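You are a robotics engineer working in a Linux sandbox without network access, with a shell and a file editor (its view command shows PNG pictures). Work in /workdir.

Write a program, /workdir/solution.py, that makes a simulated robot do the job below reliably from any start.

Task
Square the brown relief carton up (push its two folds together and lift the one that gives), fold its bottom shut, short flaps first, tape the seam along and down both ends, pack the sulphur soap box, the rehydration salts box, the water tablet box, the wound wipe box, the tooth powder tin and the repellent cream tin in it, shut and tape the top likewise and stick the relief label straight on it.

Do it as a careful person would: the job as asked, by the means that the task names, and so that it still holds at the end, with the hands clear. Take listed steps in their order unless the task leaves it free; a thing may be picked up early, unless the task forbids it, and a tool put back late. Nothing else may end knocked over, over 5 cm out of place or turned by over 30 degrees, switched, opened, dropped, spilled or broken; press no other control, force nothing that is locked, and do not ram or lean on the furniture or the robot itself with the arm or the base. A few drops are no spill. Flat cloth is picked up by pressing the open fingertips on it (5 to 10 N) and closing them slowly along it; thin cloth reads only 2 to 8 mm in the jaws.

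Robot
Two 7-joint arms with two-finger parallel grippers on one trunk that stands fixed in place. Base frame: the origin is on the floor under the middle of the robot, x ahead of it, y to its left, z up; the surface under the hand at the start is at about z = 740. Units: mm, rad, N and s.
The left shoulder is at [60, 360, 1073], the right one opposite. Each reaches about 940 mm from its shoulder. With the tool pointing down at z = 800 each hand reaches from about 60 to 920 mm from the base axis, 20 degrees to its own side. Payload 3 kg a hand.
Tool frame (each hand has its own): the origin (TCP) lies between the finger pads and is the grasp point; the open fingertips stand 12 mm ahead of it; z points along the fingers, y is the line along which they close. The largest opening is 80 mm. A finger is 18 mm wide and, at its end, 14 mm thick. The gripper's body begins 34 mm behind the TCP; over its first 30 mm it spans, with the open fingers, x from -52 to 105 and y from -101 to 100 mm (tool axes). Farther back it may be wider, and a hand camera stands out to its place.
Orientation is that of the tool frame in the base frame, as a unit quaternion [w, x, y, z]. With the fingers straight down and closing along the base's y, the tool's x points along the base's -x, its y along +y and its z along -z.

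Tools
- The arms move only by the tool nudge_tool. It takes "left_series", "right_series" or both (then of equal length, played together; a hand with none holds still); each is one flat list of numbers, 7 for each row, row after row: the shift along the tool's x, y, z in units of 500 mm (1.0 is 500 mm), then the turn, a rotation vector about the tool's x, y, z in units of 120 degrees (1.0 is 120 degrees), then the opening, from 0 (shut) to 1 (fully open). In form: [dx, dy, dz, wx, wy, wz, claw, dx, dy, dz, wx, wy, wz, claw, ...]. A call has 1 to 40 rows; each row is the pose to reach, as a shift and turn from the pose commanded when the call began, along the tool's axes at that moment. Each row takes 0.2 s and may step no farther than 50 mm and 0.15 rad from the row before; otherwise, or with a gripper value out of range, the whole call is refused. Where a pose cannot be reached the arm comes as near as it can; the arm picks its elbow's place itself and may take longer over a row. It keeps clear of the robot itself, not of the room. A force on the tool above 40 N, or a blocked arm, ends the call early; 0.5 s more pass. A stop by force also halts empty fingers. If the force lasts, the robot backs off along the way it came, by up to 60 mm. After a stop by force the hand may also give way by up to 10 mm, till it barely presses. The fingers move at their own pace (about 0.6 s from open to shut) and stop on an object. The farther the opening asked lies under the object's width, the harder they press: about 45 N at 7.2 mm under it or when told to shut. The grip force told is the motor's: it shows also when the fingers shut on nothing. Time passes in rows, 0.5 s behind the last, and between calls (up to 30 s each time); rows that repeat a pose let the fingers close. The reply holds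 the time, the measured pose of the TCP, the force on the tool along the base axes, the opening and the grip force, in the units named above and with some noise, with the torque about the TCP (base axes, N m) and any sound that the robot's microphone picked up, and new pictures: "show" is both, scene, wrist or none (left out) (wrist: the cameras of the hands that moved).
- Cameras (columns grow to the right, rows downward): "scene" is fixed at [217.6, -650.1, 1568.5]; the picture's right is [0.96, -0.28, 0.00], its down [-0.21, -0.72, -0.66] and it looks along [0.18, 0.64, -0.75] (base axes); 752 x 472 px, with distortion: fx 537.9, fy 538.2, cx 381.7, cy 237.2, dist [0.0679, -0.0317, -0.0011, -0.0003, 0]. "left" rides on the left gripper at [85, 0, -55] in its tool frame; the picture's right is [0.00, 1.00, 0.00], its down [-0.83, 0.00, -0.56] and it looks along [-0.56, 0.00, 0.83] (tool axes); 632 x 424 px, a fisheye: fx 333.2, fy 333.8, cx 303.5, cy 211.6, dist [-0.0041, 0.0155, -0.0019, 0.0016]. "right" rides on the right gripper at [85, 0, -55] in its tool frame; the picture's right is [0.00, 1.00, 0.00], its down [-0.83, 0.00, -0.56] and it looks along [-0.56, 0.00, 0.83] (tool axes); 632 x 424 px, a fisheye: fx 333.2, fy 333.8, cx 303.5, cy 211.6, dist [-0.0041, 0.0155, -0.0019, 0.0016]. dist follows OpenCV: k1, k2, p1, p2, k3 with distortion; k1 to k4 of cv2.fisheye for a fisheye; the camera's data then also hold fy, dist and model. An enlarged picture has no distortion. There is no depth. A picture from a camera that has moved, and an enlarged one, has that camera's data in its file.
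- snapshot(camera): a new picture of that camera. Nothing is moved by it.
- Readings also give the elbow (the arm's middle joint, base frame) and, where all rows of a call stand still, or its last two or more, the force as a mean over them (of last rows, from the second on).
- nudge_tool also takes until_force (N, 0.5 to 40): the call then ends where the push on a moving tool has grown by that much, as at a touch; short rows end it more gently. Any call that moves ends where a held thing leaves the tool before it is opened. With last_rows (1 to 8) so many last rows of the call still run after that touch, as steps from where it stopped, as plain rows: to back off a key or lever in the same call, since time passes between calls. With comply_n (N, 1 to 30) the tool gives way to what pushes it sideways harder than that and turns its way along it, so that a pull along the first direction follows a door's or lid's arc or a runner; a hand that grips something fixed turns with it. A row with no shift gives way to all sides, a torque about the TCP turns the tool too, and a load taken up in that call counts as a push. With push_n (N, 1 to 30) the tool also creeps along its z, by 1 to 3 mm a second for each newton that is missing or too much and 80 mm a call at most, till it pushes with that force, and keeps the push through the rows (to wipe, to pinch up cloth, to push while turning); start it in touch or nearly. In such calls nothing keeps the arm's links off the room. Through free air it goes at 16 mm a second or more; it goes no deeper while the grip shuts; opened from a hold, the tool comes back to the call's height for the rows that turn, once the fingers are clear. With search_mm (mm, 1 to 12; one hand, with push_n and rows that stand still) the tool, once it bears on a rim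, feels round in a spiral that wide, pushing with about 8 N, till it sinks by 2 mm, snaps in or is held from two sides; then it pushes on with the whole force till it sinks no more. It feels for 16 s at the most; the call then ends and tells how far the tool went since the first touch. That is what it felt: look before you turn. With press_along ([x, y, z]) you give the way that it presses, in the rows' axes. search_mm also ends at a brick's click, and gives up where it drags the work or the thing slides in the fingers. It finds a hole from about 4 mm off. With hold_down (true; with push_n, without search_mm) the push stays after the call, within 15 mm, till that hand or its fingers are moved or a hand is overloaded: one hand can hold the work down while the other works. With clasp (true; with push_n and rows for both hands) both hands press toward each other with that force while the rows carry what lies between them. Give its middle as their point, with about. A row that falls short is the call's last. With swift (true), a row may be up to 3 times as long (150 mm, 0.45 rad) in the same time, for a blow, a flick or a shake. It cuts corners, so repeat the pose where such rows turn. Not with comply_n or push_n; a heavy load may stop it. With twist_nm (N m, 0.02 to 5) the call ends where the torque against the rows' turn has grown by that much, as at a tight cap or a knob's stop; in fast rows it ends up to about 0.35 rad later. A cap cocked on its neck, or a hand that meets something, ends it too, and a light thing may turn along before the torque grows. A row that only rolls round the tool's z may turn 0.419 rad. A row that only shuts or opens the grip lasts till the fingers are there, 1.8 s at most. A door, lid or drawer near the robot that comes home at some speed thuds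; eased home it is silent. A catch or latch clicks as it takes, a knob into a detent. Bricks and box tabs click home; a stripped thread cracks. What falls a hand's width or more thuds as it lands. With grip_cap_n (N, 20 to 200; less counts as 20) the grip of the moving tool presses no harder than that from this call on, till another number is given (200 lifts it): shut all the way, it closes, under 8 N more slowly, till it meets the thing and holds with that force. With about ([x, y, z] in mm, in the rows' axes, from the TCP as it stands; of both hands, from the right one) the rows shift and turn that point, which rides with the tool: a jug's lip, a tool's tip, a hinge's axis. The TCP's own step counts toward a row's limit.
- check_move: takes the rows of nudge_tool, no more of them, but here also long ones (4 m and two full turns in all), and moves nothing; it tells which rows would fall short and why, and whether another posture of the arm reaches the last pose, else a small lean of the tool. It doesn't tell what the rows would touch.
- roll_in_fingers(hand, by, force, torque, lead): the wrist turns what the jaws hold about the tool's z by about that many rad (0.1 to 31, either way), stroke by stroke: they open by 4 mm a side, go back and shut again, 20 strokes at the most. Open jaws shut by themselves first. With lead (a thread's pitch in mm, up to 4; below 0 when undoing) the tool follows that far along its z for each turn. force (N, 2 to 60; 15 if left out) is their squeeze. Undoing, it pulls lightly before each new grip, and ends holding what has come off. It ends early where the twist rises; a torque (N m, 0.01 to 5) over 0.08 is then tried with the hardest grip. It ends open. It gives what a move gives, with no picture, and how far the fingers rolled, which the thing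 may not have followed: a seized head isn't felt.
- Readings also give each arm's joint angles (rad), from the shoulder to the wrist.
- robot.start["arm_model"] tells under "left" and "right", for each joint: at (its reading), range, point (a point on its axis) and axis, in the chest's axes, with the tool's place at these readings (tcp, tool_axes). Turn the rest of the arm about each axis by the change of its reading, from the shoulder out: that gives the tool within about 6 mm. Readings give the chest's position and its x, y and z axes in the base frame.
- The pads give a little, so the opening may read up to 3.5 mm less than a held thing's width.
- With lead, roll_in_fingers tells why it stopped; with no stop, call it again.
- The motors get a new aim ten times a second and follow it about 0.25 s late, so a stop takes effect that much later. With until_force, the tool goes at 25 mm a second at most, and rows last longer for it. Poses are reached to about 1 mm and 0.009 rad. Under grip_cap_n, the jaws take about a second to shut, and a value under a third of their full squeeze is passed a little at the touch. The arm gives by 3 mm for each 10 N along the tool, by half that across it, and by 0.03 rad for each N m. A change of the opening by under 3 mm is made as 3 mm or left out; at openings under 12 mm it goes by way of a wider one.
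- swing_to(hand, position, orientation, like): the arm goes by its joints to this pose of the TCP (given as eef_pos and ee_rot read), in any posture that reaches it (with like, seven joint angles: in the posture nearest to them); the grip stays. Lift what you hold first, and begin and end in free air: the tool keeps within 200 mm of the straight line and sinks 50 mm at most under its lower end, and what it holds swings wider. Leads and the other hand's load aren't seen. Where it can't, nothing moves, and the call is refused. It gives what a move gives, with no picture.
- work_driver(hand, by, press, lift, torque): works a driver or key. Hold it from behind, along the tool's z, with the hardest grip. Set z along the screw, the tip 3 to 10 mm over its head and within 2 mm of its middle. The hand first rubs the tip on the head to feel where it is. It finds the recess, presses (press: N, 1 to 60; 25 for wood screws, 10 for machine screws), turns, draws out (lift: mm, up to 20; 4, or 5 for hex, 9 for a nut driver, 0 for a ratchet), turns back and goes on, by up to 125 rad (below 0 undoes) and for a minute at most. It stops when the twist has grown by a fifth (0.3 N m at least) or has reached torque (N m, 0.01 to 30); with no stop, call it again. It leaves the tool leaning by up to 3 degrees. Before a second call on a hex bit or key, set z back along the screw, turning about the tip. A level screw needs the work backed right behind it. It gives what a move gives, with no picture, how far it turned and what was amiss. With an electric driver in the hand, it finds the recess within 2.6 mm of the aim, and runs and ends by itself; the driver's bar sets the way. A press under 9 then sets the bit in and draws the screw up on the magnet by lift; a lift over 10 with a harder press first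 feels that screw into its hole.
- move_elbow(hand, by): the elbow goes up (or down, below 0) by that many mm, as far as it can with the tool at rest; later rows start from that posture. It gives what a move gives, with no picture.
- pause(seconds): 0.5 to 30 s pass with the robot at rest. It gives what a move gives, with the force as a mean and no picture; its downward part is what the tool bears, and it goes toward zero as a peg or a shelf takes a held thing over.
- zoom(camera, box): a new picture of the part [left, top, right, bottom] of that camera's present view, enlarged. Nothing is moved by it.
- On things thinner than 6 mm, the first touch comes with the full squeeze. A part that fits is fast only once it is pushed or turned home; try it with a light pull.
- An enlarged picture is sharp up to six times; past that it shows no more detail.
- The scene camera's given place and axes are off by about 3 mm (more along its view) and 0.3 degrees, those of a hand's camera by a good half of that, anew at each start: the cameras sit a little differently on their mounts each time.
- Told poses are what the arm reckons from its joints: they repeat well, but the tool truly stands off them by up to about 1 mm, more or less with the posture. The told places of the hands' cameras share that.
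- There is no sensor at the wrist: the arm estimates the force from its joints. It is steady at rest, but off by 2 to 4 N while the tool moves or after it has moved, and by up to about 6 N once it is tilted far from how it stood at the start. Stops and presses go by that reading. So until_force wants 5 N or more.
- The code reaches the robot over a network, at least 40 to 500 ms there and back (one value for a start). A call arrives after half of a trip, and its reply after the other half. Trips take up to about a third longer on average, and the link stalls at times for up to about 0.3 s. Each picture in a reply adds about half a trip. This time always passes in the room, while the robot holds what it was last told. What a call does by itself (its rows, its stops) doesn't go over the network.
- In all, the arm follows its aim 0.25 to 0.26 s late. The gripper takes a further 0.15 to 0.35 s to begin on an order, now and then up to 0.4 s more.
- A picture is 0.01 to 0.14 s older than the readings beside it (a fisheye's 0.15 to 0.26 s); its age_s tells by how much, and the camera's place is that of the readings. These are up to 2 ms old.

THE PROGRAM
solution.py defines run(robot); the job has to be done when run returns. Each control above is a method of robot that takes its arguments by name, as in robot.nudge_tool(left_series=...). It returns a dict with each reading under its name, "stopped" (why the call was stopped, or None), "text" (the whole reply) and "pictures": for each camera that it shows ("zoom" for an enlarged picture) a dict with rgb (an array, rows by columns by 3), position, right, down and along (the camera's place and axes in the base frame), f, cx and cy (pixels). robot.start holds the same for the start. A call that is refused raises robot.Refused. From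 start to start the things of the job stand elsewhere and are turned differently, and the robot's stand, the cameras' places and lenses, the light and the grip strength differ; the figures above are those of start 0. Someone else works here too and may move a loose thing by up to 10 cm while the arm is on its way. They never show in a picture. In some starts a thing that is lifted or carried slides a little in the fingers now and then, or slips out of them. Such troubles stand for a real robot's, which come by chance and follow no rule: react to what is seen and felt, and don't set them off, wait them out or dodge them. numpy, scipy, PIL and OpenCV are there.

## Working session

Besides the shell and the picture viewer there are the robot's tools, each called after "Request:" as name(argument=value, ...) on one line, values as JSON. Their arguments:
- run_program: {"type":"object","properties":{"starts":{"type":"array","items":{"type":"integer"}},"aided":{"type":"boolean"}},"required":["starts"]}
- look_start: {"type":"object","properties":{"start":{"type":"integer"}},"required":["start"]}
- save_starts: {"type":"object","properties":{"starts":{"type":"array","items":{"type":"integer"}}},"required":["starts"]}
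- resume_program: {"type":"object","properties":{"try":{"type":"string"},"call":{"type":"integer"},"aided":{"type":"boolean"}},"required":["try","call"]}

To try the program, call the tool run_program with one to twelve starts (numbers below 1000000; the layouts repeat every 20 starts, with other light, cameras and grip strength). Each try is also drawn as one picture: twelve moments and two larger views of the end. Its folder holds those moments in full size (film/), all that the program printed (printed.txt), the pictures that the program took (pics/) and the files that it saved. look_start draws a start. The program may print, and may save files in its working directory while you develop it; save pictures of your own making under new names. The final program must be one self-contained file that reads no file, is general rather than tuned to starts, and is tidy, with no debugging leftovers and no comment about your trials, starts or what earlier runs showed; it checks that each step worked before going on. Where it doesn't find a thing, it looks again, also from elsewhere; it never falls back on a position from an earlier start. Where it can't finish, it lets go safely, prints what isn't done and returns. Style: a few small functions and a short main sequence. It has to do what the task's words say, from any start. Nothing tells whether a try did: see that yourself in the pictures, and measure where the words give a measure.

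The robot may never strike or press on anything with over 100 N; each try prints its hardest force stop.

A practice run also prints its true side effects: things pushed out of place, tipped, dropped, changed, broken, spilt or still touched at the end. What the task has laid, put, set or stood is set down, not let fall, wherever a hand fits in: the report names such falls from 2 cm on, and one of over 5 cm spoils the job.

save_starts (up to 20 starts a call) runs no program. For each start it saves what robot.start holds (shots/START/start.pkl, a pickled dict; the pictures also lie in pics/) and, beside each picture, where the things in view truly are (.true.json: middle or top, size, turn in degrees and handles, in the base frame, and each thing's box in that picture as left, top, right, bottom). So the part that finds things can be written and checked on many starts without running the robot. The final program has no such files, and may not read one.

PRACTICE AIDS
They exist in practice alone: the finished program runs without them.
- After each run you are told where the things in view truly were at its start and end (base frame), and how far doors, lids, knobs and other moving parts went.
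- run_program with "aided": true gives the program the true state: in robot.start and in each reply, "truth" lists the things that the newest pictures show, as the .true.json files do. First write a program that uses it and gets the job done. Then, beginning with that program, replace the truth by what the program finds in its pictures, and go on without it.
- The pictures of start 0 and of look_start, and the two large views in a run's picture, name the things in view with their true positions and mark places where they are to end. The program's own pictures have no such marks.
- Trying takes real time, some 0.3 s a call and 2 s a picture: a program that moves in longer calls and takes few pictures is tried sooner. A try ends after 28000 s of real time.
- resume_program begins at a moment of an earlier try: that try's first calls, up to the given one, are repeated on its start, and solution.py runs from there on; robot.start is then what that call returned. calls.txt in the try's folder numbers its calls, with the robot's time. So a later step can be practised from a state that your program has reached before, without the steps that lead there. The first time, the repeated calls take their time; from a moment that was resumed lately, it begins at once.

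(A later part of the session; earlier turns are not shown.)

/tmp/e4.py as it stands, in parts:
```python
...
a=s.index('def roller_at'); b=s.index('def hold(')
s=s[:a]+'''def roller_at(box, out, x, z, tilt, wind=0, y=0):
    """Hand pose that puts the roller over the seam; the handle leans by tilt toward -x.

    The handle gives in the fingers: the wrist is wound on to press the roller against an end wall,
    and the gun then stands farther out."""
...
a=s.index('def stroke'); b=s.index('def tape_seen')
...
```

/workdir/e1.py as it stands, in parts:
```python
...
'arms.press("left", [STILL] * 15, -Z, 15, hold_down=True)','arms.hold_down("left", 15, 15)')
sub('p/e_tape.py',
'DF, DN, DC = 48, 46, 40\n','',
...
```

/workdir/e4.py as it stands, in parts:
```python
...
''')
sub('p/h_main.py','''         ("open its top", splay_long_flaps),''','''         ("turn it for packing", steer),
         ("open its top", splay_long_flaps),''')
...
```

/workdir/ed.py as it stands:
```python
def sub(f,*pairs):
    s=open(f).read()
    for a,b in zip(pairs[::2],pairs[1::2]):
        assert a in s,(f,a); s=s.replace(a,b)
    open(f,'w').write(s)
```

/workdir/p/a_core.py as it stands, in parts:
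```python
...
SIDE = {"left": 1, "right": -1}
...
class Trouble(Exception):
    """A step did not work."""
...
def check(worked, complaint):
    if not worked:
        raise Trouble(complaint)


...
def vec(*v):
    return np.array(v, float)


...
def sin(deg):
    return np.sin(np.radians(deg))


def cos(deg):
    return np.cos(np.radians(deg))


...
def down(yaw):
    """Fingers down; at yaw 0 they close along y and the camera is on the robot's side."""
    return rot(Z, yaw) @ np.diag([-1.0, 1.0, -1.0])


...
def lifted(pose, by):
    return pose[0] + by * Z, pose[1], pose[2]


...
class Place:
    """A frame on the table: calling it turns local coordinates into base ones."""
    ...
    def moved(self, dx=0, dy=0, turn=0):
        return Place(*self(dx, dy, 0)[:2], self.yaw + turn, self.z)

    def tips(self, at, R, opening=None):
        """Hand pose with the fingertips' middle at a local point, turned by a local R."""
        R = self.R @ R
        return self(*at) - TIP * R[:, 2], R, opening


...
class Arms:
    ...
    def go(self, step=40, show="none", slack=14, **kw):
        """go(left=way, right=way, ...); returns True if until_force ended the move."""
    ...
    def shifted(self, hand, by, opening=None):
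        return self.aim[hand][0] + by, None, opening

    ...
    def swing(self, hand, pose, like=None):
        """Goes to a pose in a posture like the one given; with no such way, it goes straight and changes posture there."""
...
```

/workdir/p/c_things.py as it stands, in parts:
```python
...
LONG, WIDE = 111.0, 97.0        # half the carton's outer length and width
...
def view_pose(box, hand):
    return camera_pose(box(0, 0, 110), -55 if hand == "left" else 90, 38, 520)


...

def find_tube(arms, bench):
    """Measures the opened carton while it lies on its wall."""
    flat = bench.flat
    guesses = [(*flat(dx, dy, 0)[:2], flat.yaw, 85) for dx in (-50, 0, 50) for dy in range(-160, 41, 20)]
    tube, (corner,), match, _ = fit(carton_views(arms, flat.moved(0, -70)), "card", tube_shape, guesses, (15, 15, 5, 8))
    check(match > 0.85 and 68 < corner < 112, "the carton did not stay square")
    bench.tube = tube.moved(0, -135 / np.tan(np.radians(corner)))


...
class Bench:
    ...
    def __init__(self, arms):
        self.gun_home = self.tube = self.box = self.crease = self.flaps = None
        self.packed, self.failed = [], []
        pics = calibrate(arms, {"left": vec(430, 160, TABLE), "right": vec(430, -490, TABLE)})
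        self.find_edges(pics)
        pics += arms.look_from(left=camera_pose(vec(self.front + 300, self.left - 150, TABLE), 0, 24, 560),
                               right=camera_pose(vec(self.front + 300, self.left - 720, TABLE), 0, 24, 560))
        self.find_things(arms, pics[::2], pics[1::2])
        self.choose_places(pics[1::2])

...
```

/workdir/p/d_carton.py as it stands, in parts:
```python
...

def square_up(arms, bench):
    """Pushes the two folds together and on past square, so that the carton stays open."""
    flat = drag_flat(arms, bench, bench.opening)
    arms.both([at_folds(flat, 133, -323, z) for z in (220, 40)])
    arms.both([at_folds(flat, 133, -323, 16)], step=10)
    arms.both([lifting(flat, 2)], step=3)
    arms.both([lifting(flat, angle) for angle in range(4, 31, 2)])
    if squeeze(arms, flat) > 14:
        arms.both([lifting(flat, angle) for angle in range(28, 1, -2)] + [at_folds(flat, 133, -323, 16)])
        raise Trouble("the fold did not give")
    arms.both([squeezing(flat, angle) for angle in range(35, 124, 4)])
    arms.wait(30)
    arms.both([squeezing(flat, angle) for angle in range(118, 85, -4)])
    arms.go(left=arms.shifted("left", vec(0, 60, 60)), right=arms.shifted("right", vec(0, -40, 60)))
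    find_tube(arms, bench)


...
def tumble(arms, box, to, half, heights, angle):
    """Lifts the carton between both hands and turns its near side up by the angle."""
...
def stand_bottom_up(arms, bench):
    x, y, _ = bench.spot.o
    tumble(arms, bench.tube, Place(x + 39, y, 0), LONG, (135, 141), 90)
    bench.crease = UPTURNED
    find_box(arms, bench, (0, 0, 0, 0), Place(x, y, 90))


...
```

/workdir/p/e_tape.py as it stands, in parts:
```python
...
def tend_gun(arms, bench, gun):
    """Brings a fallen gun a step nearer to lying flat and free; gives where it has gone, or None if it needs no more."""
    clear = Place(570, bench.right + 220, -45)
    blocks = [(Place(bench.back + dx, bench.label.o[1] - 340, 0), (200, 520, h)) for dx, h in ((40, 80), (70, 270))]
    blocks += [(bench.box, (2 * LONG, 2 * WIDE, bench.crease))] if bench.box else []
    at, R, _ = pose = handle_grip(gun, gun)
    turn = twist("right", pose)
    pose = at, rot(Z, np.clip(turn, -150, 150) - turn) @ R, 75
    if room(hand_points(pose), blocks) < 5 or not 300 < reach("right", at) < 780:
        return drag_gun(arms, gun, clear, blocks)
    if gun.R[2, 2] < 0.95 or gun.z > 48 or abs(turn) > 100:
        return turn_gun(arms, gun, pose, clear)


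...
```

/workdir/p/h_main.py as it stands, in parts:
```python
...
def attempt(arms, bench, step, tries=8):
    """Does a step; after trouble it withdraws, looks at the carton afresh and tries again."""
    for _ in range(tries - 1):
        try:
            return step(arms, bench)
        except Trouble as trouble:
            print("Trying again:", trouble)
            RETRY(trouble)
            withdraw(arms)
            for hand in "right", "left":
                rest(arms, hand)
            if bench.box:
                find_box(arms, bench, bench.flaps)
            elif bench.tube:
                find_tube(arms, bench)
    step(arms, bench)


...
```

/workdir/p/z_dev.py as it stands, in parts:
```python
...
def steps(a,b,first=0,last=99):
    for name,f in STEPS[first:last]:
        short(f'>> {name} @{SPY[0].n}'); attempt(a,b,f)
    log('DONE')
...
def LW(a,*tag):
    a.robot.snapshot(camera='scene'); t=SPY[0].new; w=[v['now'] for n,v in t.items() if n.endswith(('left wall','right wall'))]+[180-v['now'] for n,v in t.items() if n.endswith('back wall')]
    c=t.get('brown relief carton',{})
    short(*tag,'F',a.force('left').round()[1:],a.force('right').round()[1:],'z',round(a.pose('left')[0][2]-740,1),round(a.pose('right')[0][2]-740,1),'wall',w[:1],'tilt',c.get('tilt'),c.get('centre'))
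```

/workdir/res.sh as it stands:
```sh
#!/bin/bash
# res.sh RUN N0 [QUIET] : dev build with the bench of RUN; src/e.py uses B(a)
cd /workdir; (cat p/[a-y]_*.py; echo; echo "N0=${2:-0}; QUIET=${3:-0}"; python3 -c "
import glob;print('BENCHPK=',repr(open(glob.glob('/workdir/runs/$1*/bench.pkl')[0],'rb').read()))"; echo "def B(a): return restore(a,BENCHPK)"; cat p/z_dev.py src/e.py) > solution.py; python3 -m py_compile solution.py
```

```bash
cd /workdir; sed -i 's/68 < corner < 112/55 < corner < 112/' p/d_carton.py p/c_things.py; cat > src/e.py <<'E'
def main(a):
    b=B(a); b.flat=Place(392,-65,0); b.spot=Place(470,-200,33); a.gain={h:np.ones(3) for h in SIDE}; a.squint={h:np.zeros(3) for h in SIDE}
    LW(a,'x')
    a.swing('left',view_pose(b.flat,'left')); 
    a.go(right=[b.flat.tips((0,-100,300),down(0),80),b.flat.tips((0,-100,190),down(0),80)])
    a.go(right=[b.flat.tips((0,-41-194*cos(t),194*sin(t)+4),down(0),80) for t in (66,62,58,54,50,46,44)],step=6); LW(a,'pushed')
    a.go(right=a.shifted('right',vec(0,0,100))); LW(a,'free')
    find_tube(a,b)
    steps(a,b,3,7)
E
./res.sh 136_start40 53 0
```

```text
(no output)
```

Request:
resume_program(try="137_start100", call=53, aided=true)

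```text
start 100: the program ran to its end; ended at 145 s after 10 calls; force stops 0; side effects: none; picture: runs/140_start100/film.png
truly, at the start (base frame, mm): brown relief carton middle [465.0, -46.0, 742.0], turned -77.0 degrees; sulphur soap box middle [276.0, 136.0, 754.0], turned 154.0 degrees; brown relief carton inside top [426.0, -54.0, 838.0], turned -77.0 degrees; rehydration salts box middle [439.0, 288.0, 756.0], turned -159.0 degrees; water tablet box middle [438.0, 141.0, 752.0], turned 58.0 degrees; wound wipe box middle [310.0, 265.0, 755.0], turned 160.0 degrees; tooth powder tin middle [489.0, 393.0, 757.0], turned 120.0 degrees; repellent cream tin middle [588.0, 338.0, 754.0], turned -146.0 degrees; relief label middle [541.0, 165.0, 815.0], turned -101.0 degrees; label feeder middle [568.0, 159.0, 777.0], turned -101.0 degrees; carton leaflet middle [780.0, -57.0, 873.0], turned -84.0 degrees; brown relief carton left top flap middle [549.0, -11.0, 749.0], turned to 0.0 degrees (shut 90.0, open 0.0); brown relief carton back top flap middle [598.0, -210.0, 752.0], turned to 0.0 degrees (shut 90.0, open 0.0); brown relief carton front top flap middle [556.0, -25.0, 742.0], turned to 0.0 degrees (shut 90.0, open 0.0); brown relief carton left wall middle [461.0, -31.0, 749.0], turned to 2.0 degrees (shut 90.0, open 0.0); brown relief carton back wall middle [507.0, -231.0, 752.0], turned to 178.0 degrees (shut 90.0, open 0.0)
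truly, at the end (base frame, mm): brown relief carton middle [393.0, -99.0, 742.0], turned -90.0 degrees; sulphur soap box middle [276.0, 136.0, 754.0], turned 154.0 degrees; brown relief carton inside top [353.0, -99.0, 838.0], turned -90.0 degrees; rehydration salts box middle [439.0, 288.0, 756.0], turned -159.0 degrees; water tablet box middle [448.0, 207.0, 752.0], turned 60.0 degrees; wound wipe box middle [310.0, 265.0, 755.0], turned 160.0 degrees; tooth powder tin middle [489.0, 393.0, 757.0], turned 120.0 degrees; repellent cream tin middle [588.0, 338.0, 754.0], turned -146.0 degrees; relief label middle [541.0, 165.0, 815.0], turned -101.0 degrees; brown relief carton back wall middle [393.0, -236.0, 877.0], turned to 136.1 degrees (shut 90.0, open 0.0); brown relief carton back bottom flap middle [299.0, -236.0, 877.0], turned to 0.0 degrees (shut 90.0, open 0.0); brown relief carton back top flap middle [487.0, -236.0, 877.0], turned to 0.0 degrees (shut 90.0, open 0.0); brown relief carton right wall middle [393.0, -279.0, 808.0], turned to 43.9 degrees (shut 90.0, open 0.0); brown relief carton left bottom flap middle [303.0, -56.0, 811.0], turned to 0.0 degrees (shut 90.0, open 0.0); brown relief carton right bottom flap middle [303.0, -279.0, 808.0], turned to 0.0 degrees (shut 90.0, open 0.0); brown relief carton right top flap middle [483.0, -279.0, 808.0], turned to 0.0 degrees (shut 90.0, open 0.0)
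truly, parts that move: brown relief carton left top flap turns from 90 (shut) to 0 (open) degrees: 0 at the start, 0 to 0 on the way, 0 at the end; brown relief carton back top flap turns from 90 (shut) to 0 (open) degrees: 0 at the start, 0 to 0 on the way, 0 at the end; brown relief carton front top flap turns from 90 (shut) to 0 (open) degrees: 0 at the start, 0 to 0 on the way, 0 at the end; brown relief carton left wall turns from 90 (shut) to 0 (open) degrees: 2 at the start, 2 to 134.3 on the way, 43.9 at the end; brown relief carton back wall turns from 90 (shut) to 0 (open) degrees: 178 at the start, 45.7 to 178 on the way, 136.1 at the end; brown relief carton right wall turns from 90 (shut) to 0 (open) degrees: 134.3 at the start, 43.9 to 134.3 on the way, 43.9 at the end; brown relief carton right bottom flap turns from 90 (shut) to 0 (open) degrees: -0 at the start, -0 to -0 on the way, 0 at the end; brown relief carton right top flap turns from 90 (shut) to 0 (open) degrees: -0 at the start, -0 to -0 on the way, 0 at the end
```

```bash
cd /workdir; cat runs/140_start100/short.txt | cut -c1-200
```

```text
x F [2. 0.] [-0. -0.] z 487.5 487.2 wall [65.7] tilt 0 [393.0, -104.0, 742.0]
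pushed F [-1.  1.] [1. 2.] z 487.2 151.5 wall [43.9] tilt 0 [393.0, -99.0, 742.0]
free F [0. 1.] [ 1. -0.] z 487.1 251.1 wall [43.9] tilt 0 [393.0, -99.0, 742.0]
  fit@62 carton (392,-97,0.3) [44] 0.99 | I[353,-99,838] kw 136 lw 44 rw 44
TROUBLE 62 the carton did not stay square ['find_tube:656', 'check:37']
```

```bash
cd /workdir; python3 - <<'E'
from ed import sub
sub('p/c_things.py',
'''def find_tube(arms, bench):
    """Measures the opened carton while it lies on its wall."""
    flat = bench.flat
''','''def find_tube(arms, flat):
    """The place of the opened carton while it lies on its wall, and the angle at its corner."""
''',
'''    check(match > 0.85 and 55 < corner < 112, "the carton did not stay square")
    bench.tube = tube.moved(0, -135 / np.tan(np.radians(corner)))
''','''    check(match > 0.85, "the opened carton does not lie as it should")
    return tube, corner
''','self.gun_home = self.tube = self.box','self.gun_home = self.box')
sub('p/d_carton.py',
'''def square_up(arms, bench):''','''def press_flat(arms, tube, corner):
    way = [tube.tips((0, -2 * WIDE * cos(a), 2 * WIDE * sin(a) + 6), down(0), 80) for a in np.linspace(corner, 2, 12)]
    arms.go(right=[lifted(way[0], 60), *way, lifted(way[-1], 100)], step=15)


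def square_up(arms, bench):''',
'''    find_tube(arms, bench)
''','''    tube, corner = find_tube(arms, flat)
    if corner < 71:
        press_flat(arms, tube, corner)
        raise Trouble("the carton did not stay square")
''',
'''    tumble(arms, bench.tube, Place''','''    tube, corner = find_tube(arms, bench.flat)
    tumble(arms, tube.moved(0, -135 * cos(corner) / sin(corner)), Place''')
sub('p/h_main.py','''            elif bench.tube:
                find_tube(arms, bench)
''','')
sub('p/e_tape.py',
'''    blocks += [(bench.box, (2 * LONG''','''    blocks += [(Place(bench.front, bench.right - 170, 0), (2000, 200, 999))]
    blocks += [(bench.box, (2 * LONG''')
E
sed -n '/^def tend_gun/,/^def recover_gun/p' p/e_tape.py
```

```text
def tend_gun(arms, bench, gun):
    """Brings a fallen gun a step nearer to lying flat and free; gives where it has gone, or None if it needs no more."""
    clear = Place(570, bench.right + 220, -45)
    blocks = [(Place(bench.back + dx, bench.label.o[1] - 340, 0), (200, 520, h)) for dx, h in ((40, 80), (70, 270))]
    blocks += [(Place(bench.front, bench.right - 170, 0), (2000, 200, 999))]
    blocks += [(bench.box, (2 * LONG, 2 * WIDE, bench.crease))] if bench.box else []
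    at, R, _ = pose = handle_grip(gun, gun)
    turn = twist("right", pose)
    pose = at, rot(Z, np.clip(turn, -150, 150) - turn) @ R, 75
    if room(hand_points(pose), blocks) < 5 or not 300 < reach("right", at) < 780:
        return drag_gun(arms, gun, clear, blocks)
    if gun.R[2, 2] < 0.95 or gun.z > 48 or abs(turn) > 100:
        return turn_gun(arms, gun, pose, clear)


def recover_gun(arms, bench):
```

```bash
cd /workdir; wc -l p/*.py; cat final.sh mk.sh res.sh; cat src/full.py; cat src/e.py
```

```text
  293 p/a_core.py
  162 p/b_cam.py
  309 p/c_things.py
  217 p/d_carton.py
  249 p/e_tape.py
  194 p/f_pack.py
   62 p/g_label.py
   62 p/h_main.py
  136 p/z_dev.py
 1684 total
#!/bin/bash
# final.sh : the self-contained program, without the dev hooks
cd /workdir; cat p/[a-y]_*.py | grep -vE '^\s*(DBG|short\(|REP\(|RETRY\()' > solution.py; python3 -m py_compile solution.py; cp solution.py final_last.py
grep -nE 'DBG|short\(|REP\(|RETRY|truth|open\(.*\.(txt|pkl|json)' solution.py; wc -l solution.py
#!/bin/bash
# mk.sh N0 : dev build
cd /workdir; (cat p/[a-y]_*.py; echo; echo "N0=${1:-0}; QUIET=${2:-0}"; cat p/z_dev.py src/e.py) > solution.py; python3 -m py_compile solution.py
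#!/bin/bash
# res.sh RUN N0 [QUIET] : dev build with the bench of RUN; src/e.py uses B(a)
cd /workdir; (cat p/[a-y]_*.py; echo; echo "N0=${2:-0}; QUIET=${3:-0}"; python3 -c "
import glob;print('BENCHPK=',repr(open(glob.glob('/workdir/runs/$1*/bench.pkl')[0],'rb').read()))"; echo "def B(a): return restore(a,BENCHPK)"; cat p/z_dev.py src/e.py) > solution.py; python3 -m py_compile solution.py
def main(a):
    b=Bench(a); dump(b); steps(a,b)
def main(a):
    b=B(a); b.flat=Place(392,-65,0); b.spot=Place(470,-200,33); a.gain={h:np.ones(3) for h in SIDE}; a.squint={h:np.zeros(3) for h in SIDE}
    LW(a,'x')
    a.swing('left',view_pose(b.flat,'left')); 
    a.go(right=[b.flat.tips((0,-100,300),down(0),80),b.flat.tips((0,-100,190),down(0),80)])
    a.go(right=[b.flat.tips((0,-41-194*cos(t),194*sin(t)+4),down(0),80) for t in (66,62,58,54,50,46,44)],step=6); LW(a,'pushed')
    a.go(right=a.shifted('right',vec(0,0,100))); LW(a,'free')
    find_tube(a,b)
    steps(a,b,3,7)
```

```bash
cd /workdir; cat p/a_core.py
```

```text
"""Sets up the relief carton, packs it, tapes it shut and labels it.

Things are found by their colours in the hand cameras' pictures, and placed by fitting their outlines.
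Lengths are in mm and angles in degrees; heights count from the bench. STEPS, at the end, is the job.
"""
from collections import namedtuple
from contextlib import suppress
from functools import partial
from itertools import product

import cv2
import numpy as np
from scipy.optimize import minimize
from scipy.spatial.transform import Rotation

X, Y, Z = np.eye(3)
SIDE = {"left": 1, "right": -1}
HANDS = SIDE.items()
SHOULDER = {"left": (60, 360), "right": (60, -360)}
TABLE = 740.0
TIP = 12.0                      # fingertips ahead of the grasp point
CARRY = 270.0                   # a height that clears everything on the bench
STILL = (None, None, None)      # a way point that changes nothing
ANY = np.inf                    # slack for a move that need not arrive


class Trouble(Exception):
    """A step did not work."""


class Slipped(Trouble):
    """A held thing left the fingers."""


def check(worked, complaint):
    if not worked:
        raise Trouble(complaint)


# ---------------------------------------------------------------- geometry

def vec(*v):
    return np.array(v, float)


def floats(values):
    return [float(v) for v in values]


def sin(deg):
    return np.sin(np.radians(deg))


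def cos(deg):
    return np.cos(np.radians(deg))


def unit(v):
    return np.asarray(v, float) / np.linalg.norm(v)


def wrap(deg, period=360):
    return (deg + period / 2) % period - period / 2


def rot(axis, deg):
    return Rotation.from_rotvec(axis * np.radians(deg)).as_matrix()


def rotvec(R):
    return Rotation.from_matrix(R).as_rotvec()


def down(yaw):
    """Fingers down; at yaw 0 they close along y and the camera is on the robot's side."""
    return rot(Z, yaw) @ np.diag([-1.0, 1.0, -1.0])


def reach(hand, p):
    return np.linalg.norm(p[:2] - SHOULDER[hand])


def lifted(pose, by):
    return pose[0] + by * Z, pose[1], pose[2]


def gap(a, b):
    """How far two poses are apart, in mm."""
    return max(np.linalg.norm(a[0] - b[0]), 90 * np.linalg.norm(rotvec(a[1].T @ b[1])))


def azimuth(hand, p):
    x, y = p[:2] - SHOULDER[hand]
    return np.degrees(np.arctan2(y, x))


def twist(hand, pose):
    """How far from mid-range the wrist of a hand pointing down is turned."""
    yaw = np.degrees(np.arctan2(-pose[1][0, 1], pose[1][1, 1]))
    return wrap(yaw - azimuth(hand, pose[0]) + 45 * SIDE[hand])


def elbow_up(hand, pose):
    """Roughly the joint angles of an arm that has its hand pointing down and its elbow on top."""
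    return np.radians([-SIDE[hand] * azimuth(hand, pose[0]), 10, 0, 120, 0, 60, SIDE[hand] * twist(hand, pose) - 45])


class Place:
    """A frame on the table: calling it turns local coordinates into base ones."""

    def __init__(self, x, y, yaw, z=0, pitch=0, roll=0):
        self.o, self.yaw, self.z, self.pitch, self.roll = vec(x, y, TABLE + z), yaw, z, pitch, roll
        self.R = Rotation.from_euler("ZYX", (yaw, pitch, roll), degrees=True).as_matrix()

    def __call__(self, *v):
        return self.o + self.R @ vec(*v)

    def points(self, local):
        return self.o + np.array(local) @ self.R.T

    def local(self, p):
        return (p - self.o) @ self.R

    def moved(self, dx=0, dy=0, turn=0):
        return Place(*self(dx, dy, 0)[:2], self.yaw + turn, self.z)

    def tips(self, at, R, opening=None):
        """Hand pose with the fingertips' middle at a local point, turned by a local R."""
        R = self.R @ R
        return self(*at) - TIP * R[:, 2], R, opening


# ---------------------------------------------------------------- motion

class Arms:
    """Moves the hands through absolute poses (position, rotation, opening in mm)."""

    def __init__(self, robot):
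        self.robot, self.now = robot, robot.start
        self.aim = {h: (*self.pose(h), 80.0) for h, _ in HANDS}
        self.squint = {h: np.zeros(3) for h, _ in HANDS}
        self.gain = {h: np.ones(3) for h, _ in HANDS}
        self.held, self.pressing = {}, {}

    def pose(self, hand):
        w, x, y, z = self.now[hand + "_ee_rot"]
        return vec(*self.now[hand + "_eef_pos"]), Rotation.from_quat([x, y, z, w]).as_matrix()

    def force(self, hand):
        return vec(*self.now[hand + "_force"])

    def width(self, hand):
        return self.now[hand + "_grip_width"]

    def last_heard(self, sound):
        return any(line.startswith("heard") and line.endswith(sound) for line in self.now["text"].splitlines())

    def sync(self, *hands):
        for h in hands or self.aim:
            self.aim[h] = (*self.pose(h), self.aim[h][2])

    def rows(self, ways, step):
        """Cuts way points into rows, equally many for each hand; None keeps a value."""
        last = {h: self.aim[h] for h in ways}
        rows = []
        for i in range(max(map(len, ways.values()))):
            goal = {h: tuple(a if v is None else v for a, v in zip(last[h], w[min(i, len(w) - 1)]))
                    for h, w in ways.items()}
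            turn = {h: rotvec(last[h][1].T @ goal[h][1]) for h in ways}
            n = max(1, *(int(np.ceil(max(np.linalg.norm(goal[h][0] - last[h][0]) / step,
                                         np.linalg.norm(turn[h]) / 0.12) - 1e-6)) for h in ways))
            for t in np.arange(1, n + 1) / n:
                rows.append({h: (last[h][0] + t * (goal[h][0] - last[h][0]),
                                 last[h][1] @ Rotation.from_rotvec(t * turn[h]).as_matrix(),
                                 goal[h][2]) for h in ways})
            last = goal
        return rows

    def series(self, hand, rows):
        p0, R0, _ = self.aim[hand]
        return [float(v) for p, R, opening in (row[hand] for row in rows)
                for v in (*R0.T @ (p - p0) / 500, *rotvec(R0.T @ R) / np.radians(120), opening / 80)]

    def go(self, step=40, show="none", slack=14, **kw):
        """go(left=way, right=way, ...); returns True if until_force ended the move."""
        ways = {h: kw.pop(h) for h, _ in HANDS if h in kw}
        self.follow_creep({h: self.pressing.pop(h) for h in ways if h in self.pressing})
        rows = self.rows({h: w if isinstance(w, list) else [w] for h, w in ways.items()}, step)
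        goal = rows[-1]
        while rows:
            n = 1
            while n < min(40, len(rows)) and all(
                    np.linalg.norm(rotvec(self.aim[h][1].T @ rows[n][h][1])) < 2 for h in ways):
                n += 1
            part, rows = rows[:n], rows[n:]
            self.now = self.robot.nudge_tool(show="none" if rows else show, **kw,
                                             **{h + "_series": self.series(h, part) for h in ways})
            self.aim.update(part[-1])
            if self.now["stopped"]:
                self.sync()
            elif "push_n" in kw:
                self.follow_creep(dict.fromkeys(ways, kw["push_n"]))
            if self.touched():
                return True
            if any(gap(self.pose(h), self.aim[h]) > 14 for h in ways):
                self.sync(*ways)
                check(all(gap(self.pose(h), goal[h]) <= slack for h in ways), "a pose was out of reach")
                break
        return False

    def touched(self):
        """Whether the last move ended at an awaited touch; anything else that ended it is trouble."""
        stopped = self.now["stopped"] or ""
        for h, width in self.held.items():
            if self.width(h) < width - 10 or "left the tool" in stopped:
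                del self.held[h]
                raise Slipped(f"something slipped out of the {h} hand")
        check(not stopped or "as much as was asked" in stopped, stopped)
        return bool(stopped)

    def both(self, poses, **kw):
        """Follows a list of {hand: pose}."""
        return self.go(**{h: [p[h] for p in poses] for h in poses[0]}, **kw)

    def follow_creep(self, newtons):
        """A pressing hand finds its own height; its aim lies lower by as much as the arm gives."""
        for h, newton in newtons.items():
            p, R, opening = self.aim[h]
            self.aim[h] = vec(*p[:2], self.pose(h)[0][2] - 0.15 * newton * (1 + R[2, 2] ** 2)), R, opening

    def shifted(self, hand, by, opening=None):
        return self.aim[hand][0] + by, None, opening

    def raised(self, hand, height):
        return self.shifted(hand, Z * max(0, TABLE + height - self.aim[hand][0][2]))

    def grip(self, hand, newton=200):
        self.go(**{hand: [(None, None, 0)] * 4}, grip_cap_n=newton)
        self.held[hand] = self.width(hand)
        return self.held[hand]

    def open(self, hand, opening):
        self.held.pop(hand, None)
        self.go(**{hand: [(None, None, opening)] * 4})

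    def press(self, hand, newton, way=(STILL,) * 8, **kw):
        """Follows the way while pressing down."""
        self.go(**{hand: list(way)}, push_n=newton, press_along=floats(-self.aim[hand][1][2]), **kw)

    def hold_down(self, hand, newton, rows=8):
        self.press(hand, newton, [STILL] * rows, hold_down=True)
        self.pressing[hand] = newton

    def swing(self, hand, pose, like=None):
        """Goes to a pose in a posture like the one given; with no such way, it goes straight and changes posture there."""
        x, y, z, w = Rotation.from_matrix(pose[1]).as_quat()
        by_joints = partial(self.robot.swing_to, hand=hand, position=floats(pose[0]), orientation=floats((w, x, y, z)),
                            like=floats(like or elbow_up(hand, pose)))
        try:
            self.now = by_joints()
        except self.robot.Refused:
            self.go(**{hand: pose}, slack=ANY)
            with suppress(self.robot.Refused):
                self.now = by_joints()
        self.sync(hand)
        self.touched()

    def travel(self, hand, pose, slack=80):
        """Takes the hand over everything on the bench to a pose."""
        above = vec(*pose[0][:2], max(pose[0][2], TABLE + CARRY))
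        above[:2] -= unit(above[:2] - SHOULDER[hand]) * max(0, reach(hand, above) - 750)
        self.go(**{hand: self.raised(hand, CARRY)}, slack=80)
        self.swing(hand, (above, *pose[1:]))
        self.go(**{hand: pose}, slack=slack)

    def look(self, *hands):
        """Comes to rest and gives those hands' pictures."""
        self.go(show="wrist", **{h: STILL for h in hands})
        self.sync(*hands)
        return [self.picture(h) for h in hands]

    def look_from(self, **ways):
        self.go(slack=ANY, **ways)
        return self.look(*ways)

    def picture(self, hand):
        pic = self.now["pictures"][hand]
        axes = np.array([pic["right"], pic["down"], pic["along"]])
        return dict(pic, axes=Rotation.from_rotvec(self.squint[hand]).as_matrix().T @ axes, opening=self.width(hand),
                    rgb=cv2.GaussianBlur(np.float32(pic["rgb"] * self.gain[hand]), (0, 0), 0.7))

    def wait(self, seconds):
        self.now = self.robot.pause(seconds=seconds)
```

```bash
cd /workdir; cat p/h_main.py p/z_dev.py
```

```text
# ---------------------------------------------------------------- the job

STEPS = (("make room for the carton", make_room),
         ("lay the tape gun ready", park_gun),
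         ("square the carton up", square_up),
         ("stand it bottom up", stand_bottom_up),
         ("fold the bottom's short flaps", tuck_short_flaps),
         ("turn it for taping", steer),
         ("fold the bottom's long flaps", fold_long_flaps),
         ("tape the bottom", tape_shut),
         ("lay the tape gun aside", park_gun),
         ("turn the carton upright", turn_upright),
         ("turn it for packing", steer),
         ("open its top", splay_long_flaps),
         ("pack the goods", pack),
         ("fold the top", fold_top),
         ("tape the top", tape_shut),
         ("put the tape gun back", return_gun),
         ("turn the carton for labelling", turn_shut_carton),
         ("stick the label on", stick_label))


def withdraw(arms):
    """Sets down what is still held and takes both hands up."""
    arms.sync()
    for hand in list(arms.held):
        with suppress(Trouble):
            arms.go(**{hand: arms.shifted(hand, Z * (TABLE + TIP - arms.aim[hand][0][2]))}, step=5, until_force=6)
        arms.open(hand, min(80, arms.width(hand) + 20))
    for hand in SIDE:
        with suppress(Trouble):
            arms.go(**{hand: arms.raised(hand, 350)}, step=20, slack=ANY)


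def attempt(arms, bench, step, tries=8):
    """Does a step; after trouble it withdraws, looks at the carton afresh and tries again."""
    for _ in range(tries - 1):
        try:
            return step(arms, bench)
        except Trouble as trouble:
            print("Trying again:", trouble)
            RETRY(trouble)
            withdraw(arms)
            for hand in "right", "left":
                rest(arms, hand)
            if bench.box:
                find_box(arms, bench, bench.flaps)
    step(arms, bench)


def run(robot):
    arms, todo = Arms(robot), list(STEPS)
    try:
        bench = Bench(arms)
        while todo:
            attempt(arms, bench, todo[0][1])
            del todo[0]
    except (Trouble, robot.Refused) as trouble:
        withdraw(arms)
        print(f"Stopped: {trouble}. Not done: {', '.join(name for name, _ in todo)}.")
# ======== dev harness
import json, builtins, pickle
def log(*a):
    with open('log.txt','a') as f: f.write(' '.join(str(x) for x in a)+'\n')
def short(*a):
    log(*a)
    with open('short.txt','a') as f: f.write(' '.join(str(x) for x in a)+'\n')
SPY=[]; ARMS=[]
class Spy:
    def __init__(s,r): s.r=r; s.start=r.start; s.Refused=r.Refused; s.n=N0; s.truth={}; s.new={}; s.take(r.start); SPY.append(s)
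    def take(s,o):
        s.new={t['name']:t for t in o.get('truth',[]) or []}
        for k in('carton leaflet','label feeder'):
            if k in s.new and k in s.truth:
                d=np.subtract(s.new[k]['centre']+[s.new[k]['yaw']],s.truth[k]['centre']+[s.truth[k]['yaw']])
                if abs(d).max()>1: short('MOVED',s.n,k,d)
        s.truth.update(s.new)
    def __getattr__(s,k):
        def f(**kw):
            try: o=getattr(s.r,k)(**kw)
            except s.r.Refused as e:
                short('REFUSED',s.n+1,k,kw.get('hand'),str(e)[:200]); raise
            s.n+=1
            if o.get('pictures'): s.take(o)
            hs=[h for h in('left','right') if h+'_series' in kw or kw.get('hand')==h]
            if k in('nudge_tool','swing_to','move_elbow'):
                (short if o['stopped'] and 'as was asked' not in o['stopped'] else log)(f"{s.n}[{o['time']:.0f}]{'S' if k=='swing_to' else ''}"+''.join(f" {h[0]}{np.round(o[h+'_eef_pos']).astype(int).tolist()} F{np.round(o[h+'_force']).astype(int).tolist()}"+(f" w{o[h+'_grip_width']}" if o[h+'_grip_force']>2 else '')+(f" q{np.round(o[h+'_joint angles'],1).tolist()}" if not QUIET else '') for h in hs).replace(', ',','),(o['stopped'] or '')[8:130])
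            ex=[l for l in o['text'].split('\n') if not l.startswith(('left_','right_','time','chest','left joints','right joints','stops so far','stopped in'))]
            if ex and k not in('zoom','snapshot'): short(f'   {s.n} TEXT',str(ex)[:200])
            return o
        return f
def P(p): return f"({p.o[0]:.0f},{p.o[1]:.0f},{p.yaw:.1f})" if p else 'None'
def dump(b):
    short('edges',*np.round([b.front,b.right,b.left,b.back]),'open',P(b.opening),'park',P(b.park),'spot',P(b.spot),'worth %.0f'%b.worth(b.spot))
    json.dump(SPY[0].truth,open('truth.json','w')); pickle.dump(({**ARMS[0].squint,'gain':ARMS[0].gain},{k:(v.o[0],v.o[1],v.yaw) for k,v in vars(b).items() if isinstance(v,Place)},{k:(v.o[0],v.o[1],v.yaw) for k,(v,_) in b.goods.items()},[b.front,b.right,b.left,b.back]),open('bench.pkl','wb'))
def tr(new,*more):
    out=[]
    for n,t in new.items():
        if n=='brown relief carton' and 'carton' in more: out.append(f"C{t['centre']} y{t['yaw']} t{t['tilt']}")
        elif n.endswith('inside') and 'carton' in more: out.append(f"I{t['top']}")
        elif 'now' in t and 'carton' in more:
            if abs(t['now'])>1.5: out.append(f"{''.join(w[0] if w!='back' else 'k' for w in n[20:].split())} {t['now']:.0f}")
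        elif 'now' not in t and 'carton' not in n and any(m in n for m in more): out.append(f"{t.get('centre')} y{t.get('yaw')} t{t.get('tilt')}")
    return ' '.join(sorted(out)).replace('.0','').replace(', ',',')
def T(a,*more):
    a.robot.snapshot(camera='scene'); short('   T',tr(SPY[0].new,*more))
_fit=fit
def fit(pics,colour,shape,guesses,steps,glossy=False):
    r=_fit(pics,colour,shape,guesses,steps,glossy)
    key={'card':'carton','white':'relief label','yellow':'soap','blue':'water','orange':'salts','green':'wipe','purple':'repellent','red':'tooth' if glossy else 'gun'}[colour]
    short(f'  fit@{SPY[0].n}',key,P(r[0]),np.round(r[1]).astype(int).tolist() or '','%.2f'%r[2],*([int(r[3])] if len(steps)==4 and glossy else []),'|',tr(SPY[0].new,key))
    views,scores,solids=DBG.pop(); ims=[]
    for v in views:
        im=np.uint8(np.clip(cv2.cvtColor(cv2.merge([v.hue,v.sat,v.val]),cv2.COLOR_HSV2BGR),0,255))
        cv2.drawContours(im,cv2.findContours(v.cover(solids),cv2.RETR_LIST,cv2.CHAIN_APPROX_NONE)[0],-1,(255,0,255),1); ims.append(im)
    cv2.imwrite(f'fit_{SPY[0].n:03d}_{key.split()[-1]}.jpg',np.hstack(ims))
    return r
_ff=find_fallen
def find_fallen(pics,allowed,seam):
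    g=_ff(pics,allowed,seam); views,best,area=DBG.pop()
    short(f'  fallen@{SPY[0].n}',np.round(best).astype(int).tolist(),int(area),'|',tr(SPY[0].new,'gun')); G=Place(*best); ims=[]
    for v in views:
        im=np.uint8(np.clip(1.3*cv2.cvtColor(cv2.merge([v.hue,v.sat,v.val]),cv2.COLOR_HSV2BGR),0,255))
        for m in gun_parts(G,v): cv2.drawContours(im,cv2.findContours(np.uint8(m),cv2.RETR_LIST,cv2.CHAIN_APPROX_NONE)[0],-1,(255,0,255),1)
        ims.append(im)
    cv2.imwrite(f'fallen_{SPY[0].n:03d}.jpg',np.hstack(ims)); return g
def traced(name):
    f=globals()[name]
    def g(*a,**k):
        short(f'> {name} @{SPY[0].n}',*[x for x in a if isinstance(x,str)]); return f(*a,**k)
    globals()[name]=g
for _n in 'take_gun recover_gun drag_gun turn_gun stroke grab set_aside stow relocate take_label lay_label'.split():
    if _n in globals(): traced(_n)
def INHAND(a,n):
    a.go(show="wrist",right=STILL); p=a.picture("right"); pickle.dump((a.now['pictures']['right'],a.pose('right'),a.squint['right'],a.gain['right'],SPY[0].new.get('red tape gun')),open(f'in_{SPY[0].n:03d}{n}.pkl','wb'))
def REP(a,box): log('     rep',(a.force('right')@box.R).round(1),a.width('right'),a.now['right_grip_force'])
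def peek(a,cam,box):
    return a.robot.zoom(camera=cam,box=box)['pictures']['zoom']
def RETRY(e):
    import traceback; short('RETRY',SPY[0].n,e,[f.name+':%d'%f.lineno for f in traceback.extract_tb(e.__traceback__) if f.name not in('g','run','main','go','both','check','attempt')])
def steps(a,b,first=0,last=99):
    for name,f in STEPS[first:last]:
        short(f'>> {name} @{SPY[0].n}'); attempt(a,b,f)
    log('DONE')
def run(robot):
    a=Arms(Spy(robot)); ARMS.append(a)
    for h,_ in HANDS:
        a.aim[h]=(*a.pose(h),0 if a.now[h+'_grip_force']>5 else min(80,a.width(h)))
    try: main(a)
    except Trouble as e:
        import traceback; short('TROUBLE',SPY[0].n,e,[f.name+':%d'%f.lineno for f in traceback.extract_tb(e.__traceback__) if f.name not in('g','run','main','go','both')]); robot.snapshot(camera='scene')
    except Exception as e:
        import traceback; short(traceback.format_exc()[-500:]); robot.snapshot(camera='scene')

def restore(a,run):
    sq,pl,goods,e=pickle.load(open(run,'rb')) if isinstance(run,str) else pickle.loads(run)
    a.gain=sq.pop('gain',a.gain); a.squint=sq; b=Bench.__new__(Bench)
    for k,v in pl.items(): setattr(b,k,Place(*v))
    b.gun_home=b.gun; b.tube=b.box=b.crease=b.flaps=None; b.packed=[]; b.failed=[]; b.goods={k:(Place(*v),GOODS[k][1]) for k,v in goods.items()}; b.front,b.right,b.left,b.back=e
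    b.feeder=[(b.label.moved(28), (120, 118, 76)), (b.label, (110, 91, 76))]
    return b
def CK(a,**ways):
    rows=a.rows({h:w if isinstance(w,list) else [w] for h,w in ways.items()},40)[:40]
    o=a.robot.r.check_move(**{h+'_series':a.series(h,rows) for h in ways})
    return f'{len(rows)} rows: '+' '.join(o['text'].split('\n'))[:170]
def J(a): short('  J',*[np.round(a.now[h+'_joint angles'],2).tolist() for h,_ in HANDS],a.now['left_elbow'],a.now['right_elbow'])
def tails(pics,box,top):
    ims=[]
    for pic,s in zip(pics,(1,-1)):
        pts=box.points(np.array([[(s*LONG,y,top-z) for y in np.arange(-80,80,.5)] for z in np.arange(-10,100,.5)]))
        im=np.uint8(np.clip(1.6*cv2.cvtColor(cv2.merge(sample(pic,pts)),cv2.COLOR_HSV2BGR),0,255))
        for z in (0,50): im[2*z+20,:30]=255
        ims.append(im)
    for pic in pics:
        pts=box.points(np.array([[(x,y,top) for x in np.arange(-120,120,.75)] for y in np.arange(-82.5,82.5,.75)]))
        ims.append(np.uint8(np.clip(1.3*cv2.cvtColor(cv2.merge(sample(pic,pts)),cv2.COLOR_HSV2BGR),0,255)))
    def red(im): h,s,v=cv2.split(cv2.cvtColor(np.float32(im),cv2.COLOR_BGR2HSV)); return s*(1-wrap(h)/60)
    out=[]
    for im in ims[:2]:
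        r=red(im); c=r[:,135:185].mean(1)-r[:,np.r_[60:90,230:260]].mean(1); d=c[60:210]; g=d[:-6]-d[6:]; out.append(round((g.argmax()+63)/2-13))
    for im,sl in ((ims[2],slice(220,290)),(ims[3],slice(30,100))):
        r=red(im)[:,sl].mean(1); k=np.convolve(r,np.ones(64),'same'); out.append(round((k[60:160].argmax().item()+60)*.75-82.5-.4,1))
    short('  tails,centre',out)
    cv2.imwrite(f'tape_{SPY[0].n:03d}.jpg',np.hstack(ims))
_ts=tape_seen
def tape_seen(pics,box,top):
    tails(pics,box,top); r=_ts(pics,box,top); short('  tape',np.round(r,2)); return r
def ZS(a,p,name,half=60):
    pic=a.robot.r.snapshot(camera='scene')['pictures']['scene']
    c=np.array([pic['right'],pic['down'],pic['along']])@(p-pic['position']); u,v=c[:2]/c[2]*pic['f']+[pic['cx'],pic['cy']]
    z=a.robot.r.zoom(camera='scene',box=[int(u-half),int(max(0,v-half*.75)),int(u+half),int(max(0,v-half*.75)+half*1.5)])['pictures']['zoom']; a.robot.n+=2
    cv2.imwrite(f'z_{name}.jpg',z['rgb'][...,::-1])
def LW(a,*tag):
    a.robot.snapshot(camera='scene'); t=SPY[0].new; w=[v['now'] for n,v in t.items() if n.endswith(('left wall','right wall'))]+[180-v['now'] for n,v in t.items() if n.endswith('back wall')]
    c=t.get('brown relief carton',{})
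    short(*tag,'F',a.force('left').round()[1:],a.force('right').round()[1:],'z',round(a.pose('left')[0][2]-740,1),round(a.pose('right')[0][2]-740,1),'wall',w[:1],'tilt',c.get('tilt'),c.get('centre'))
```

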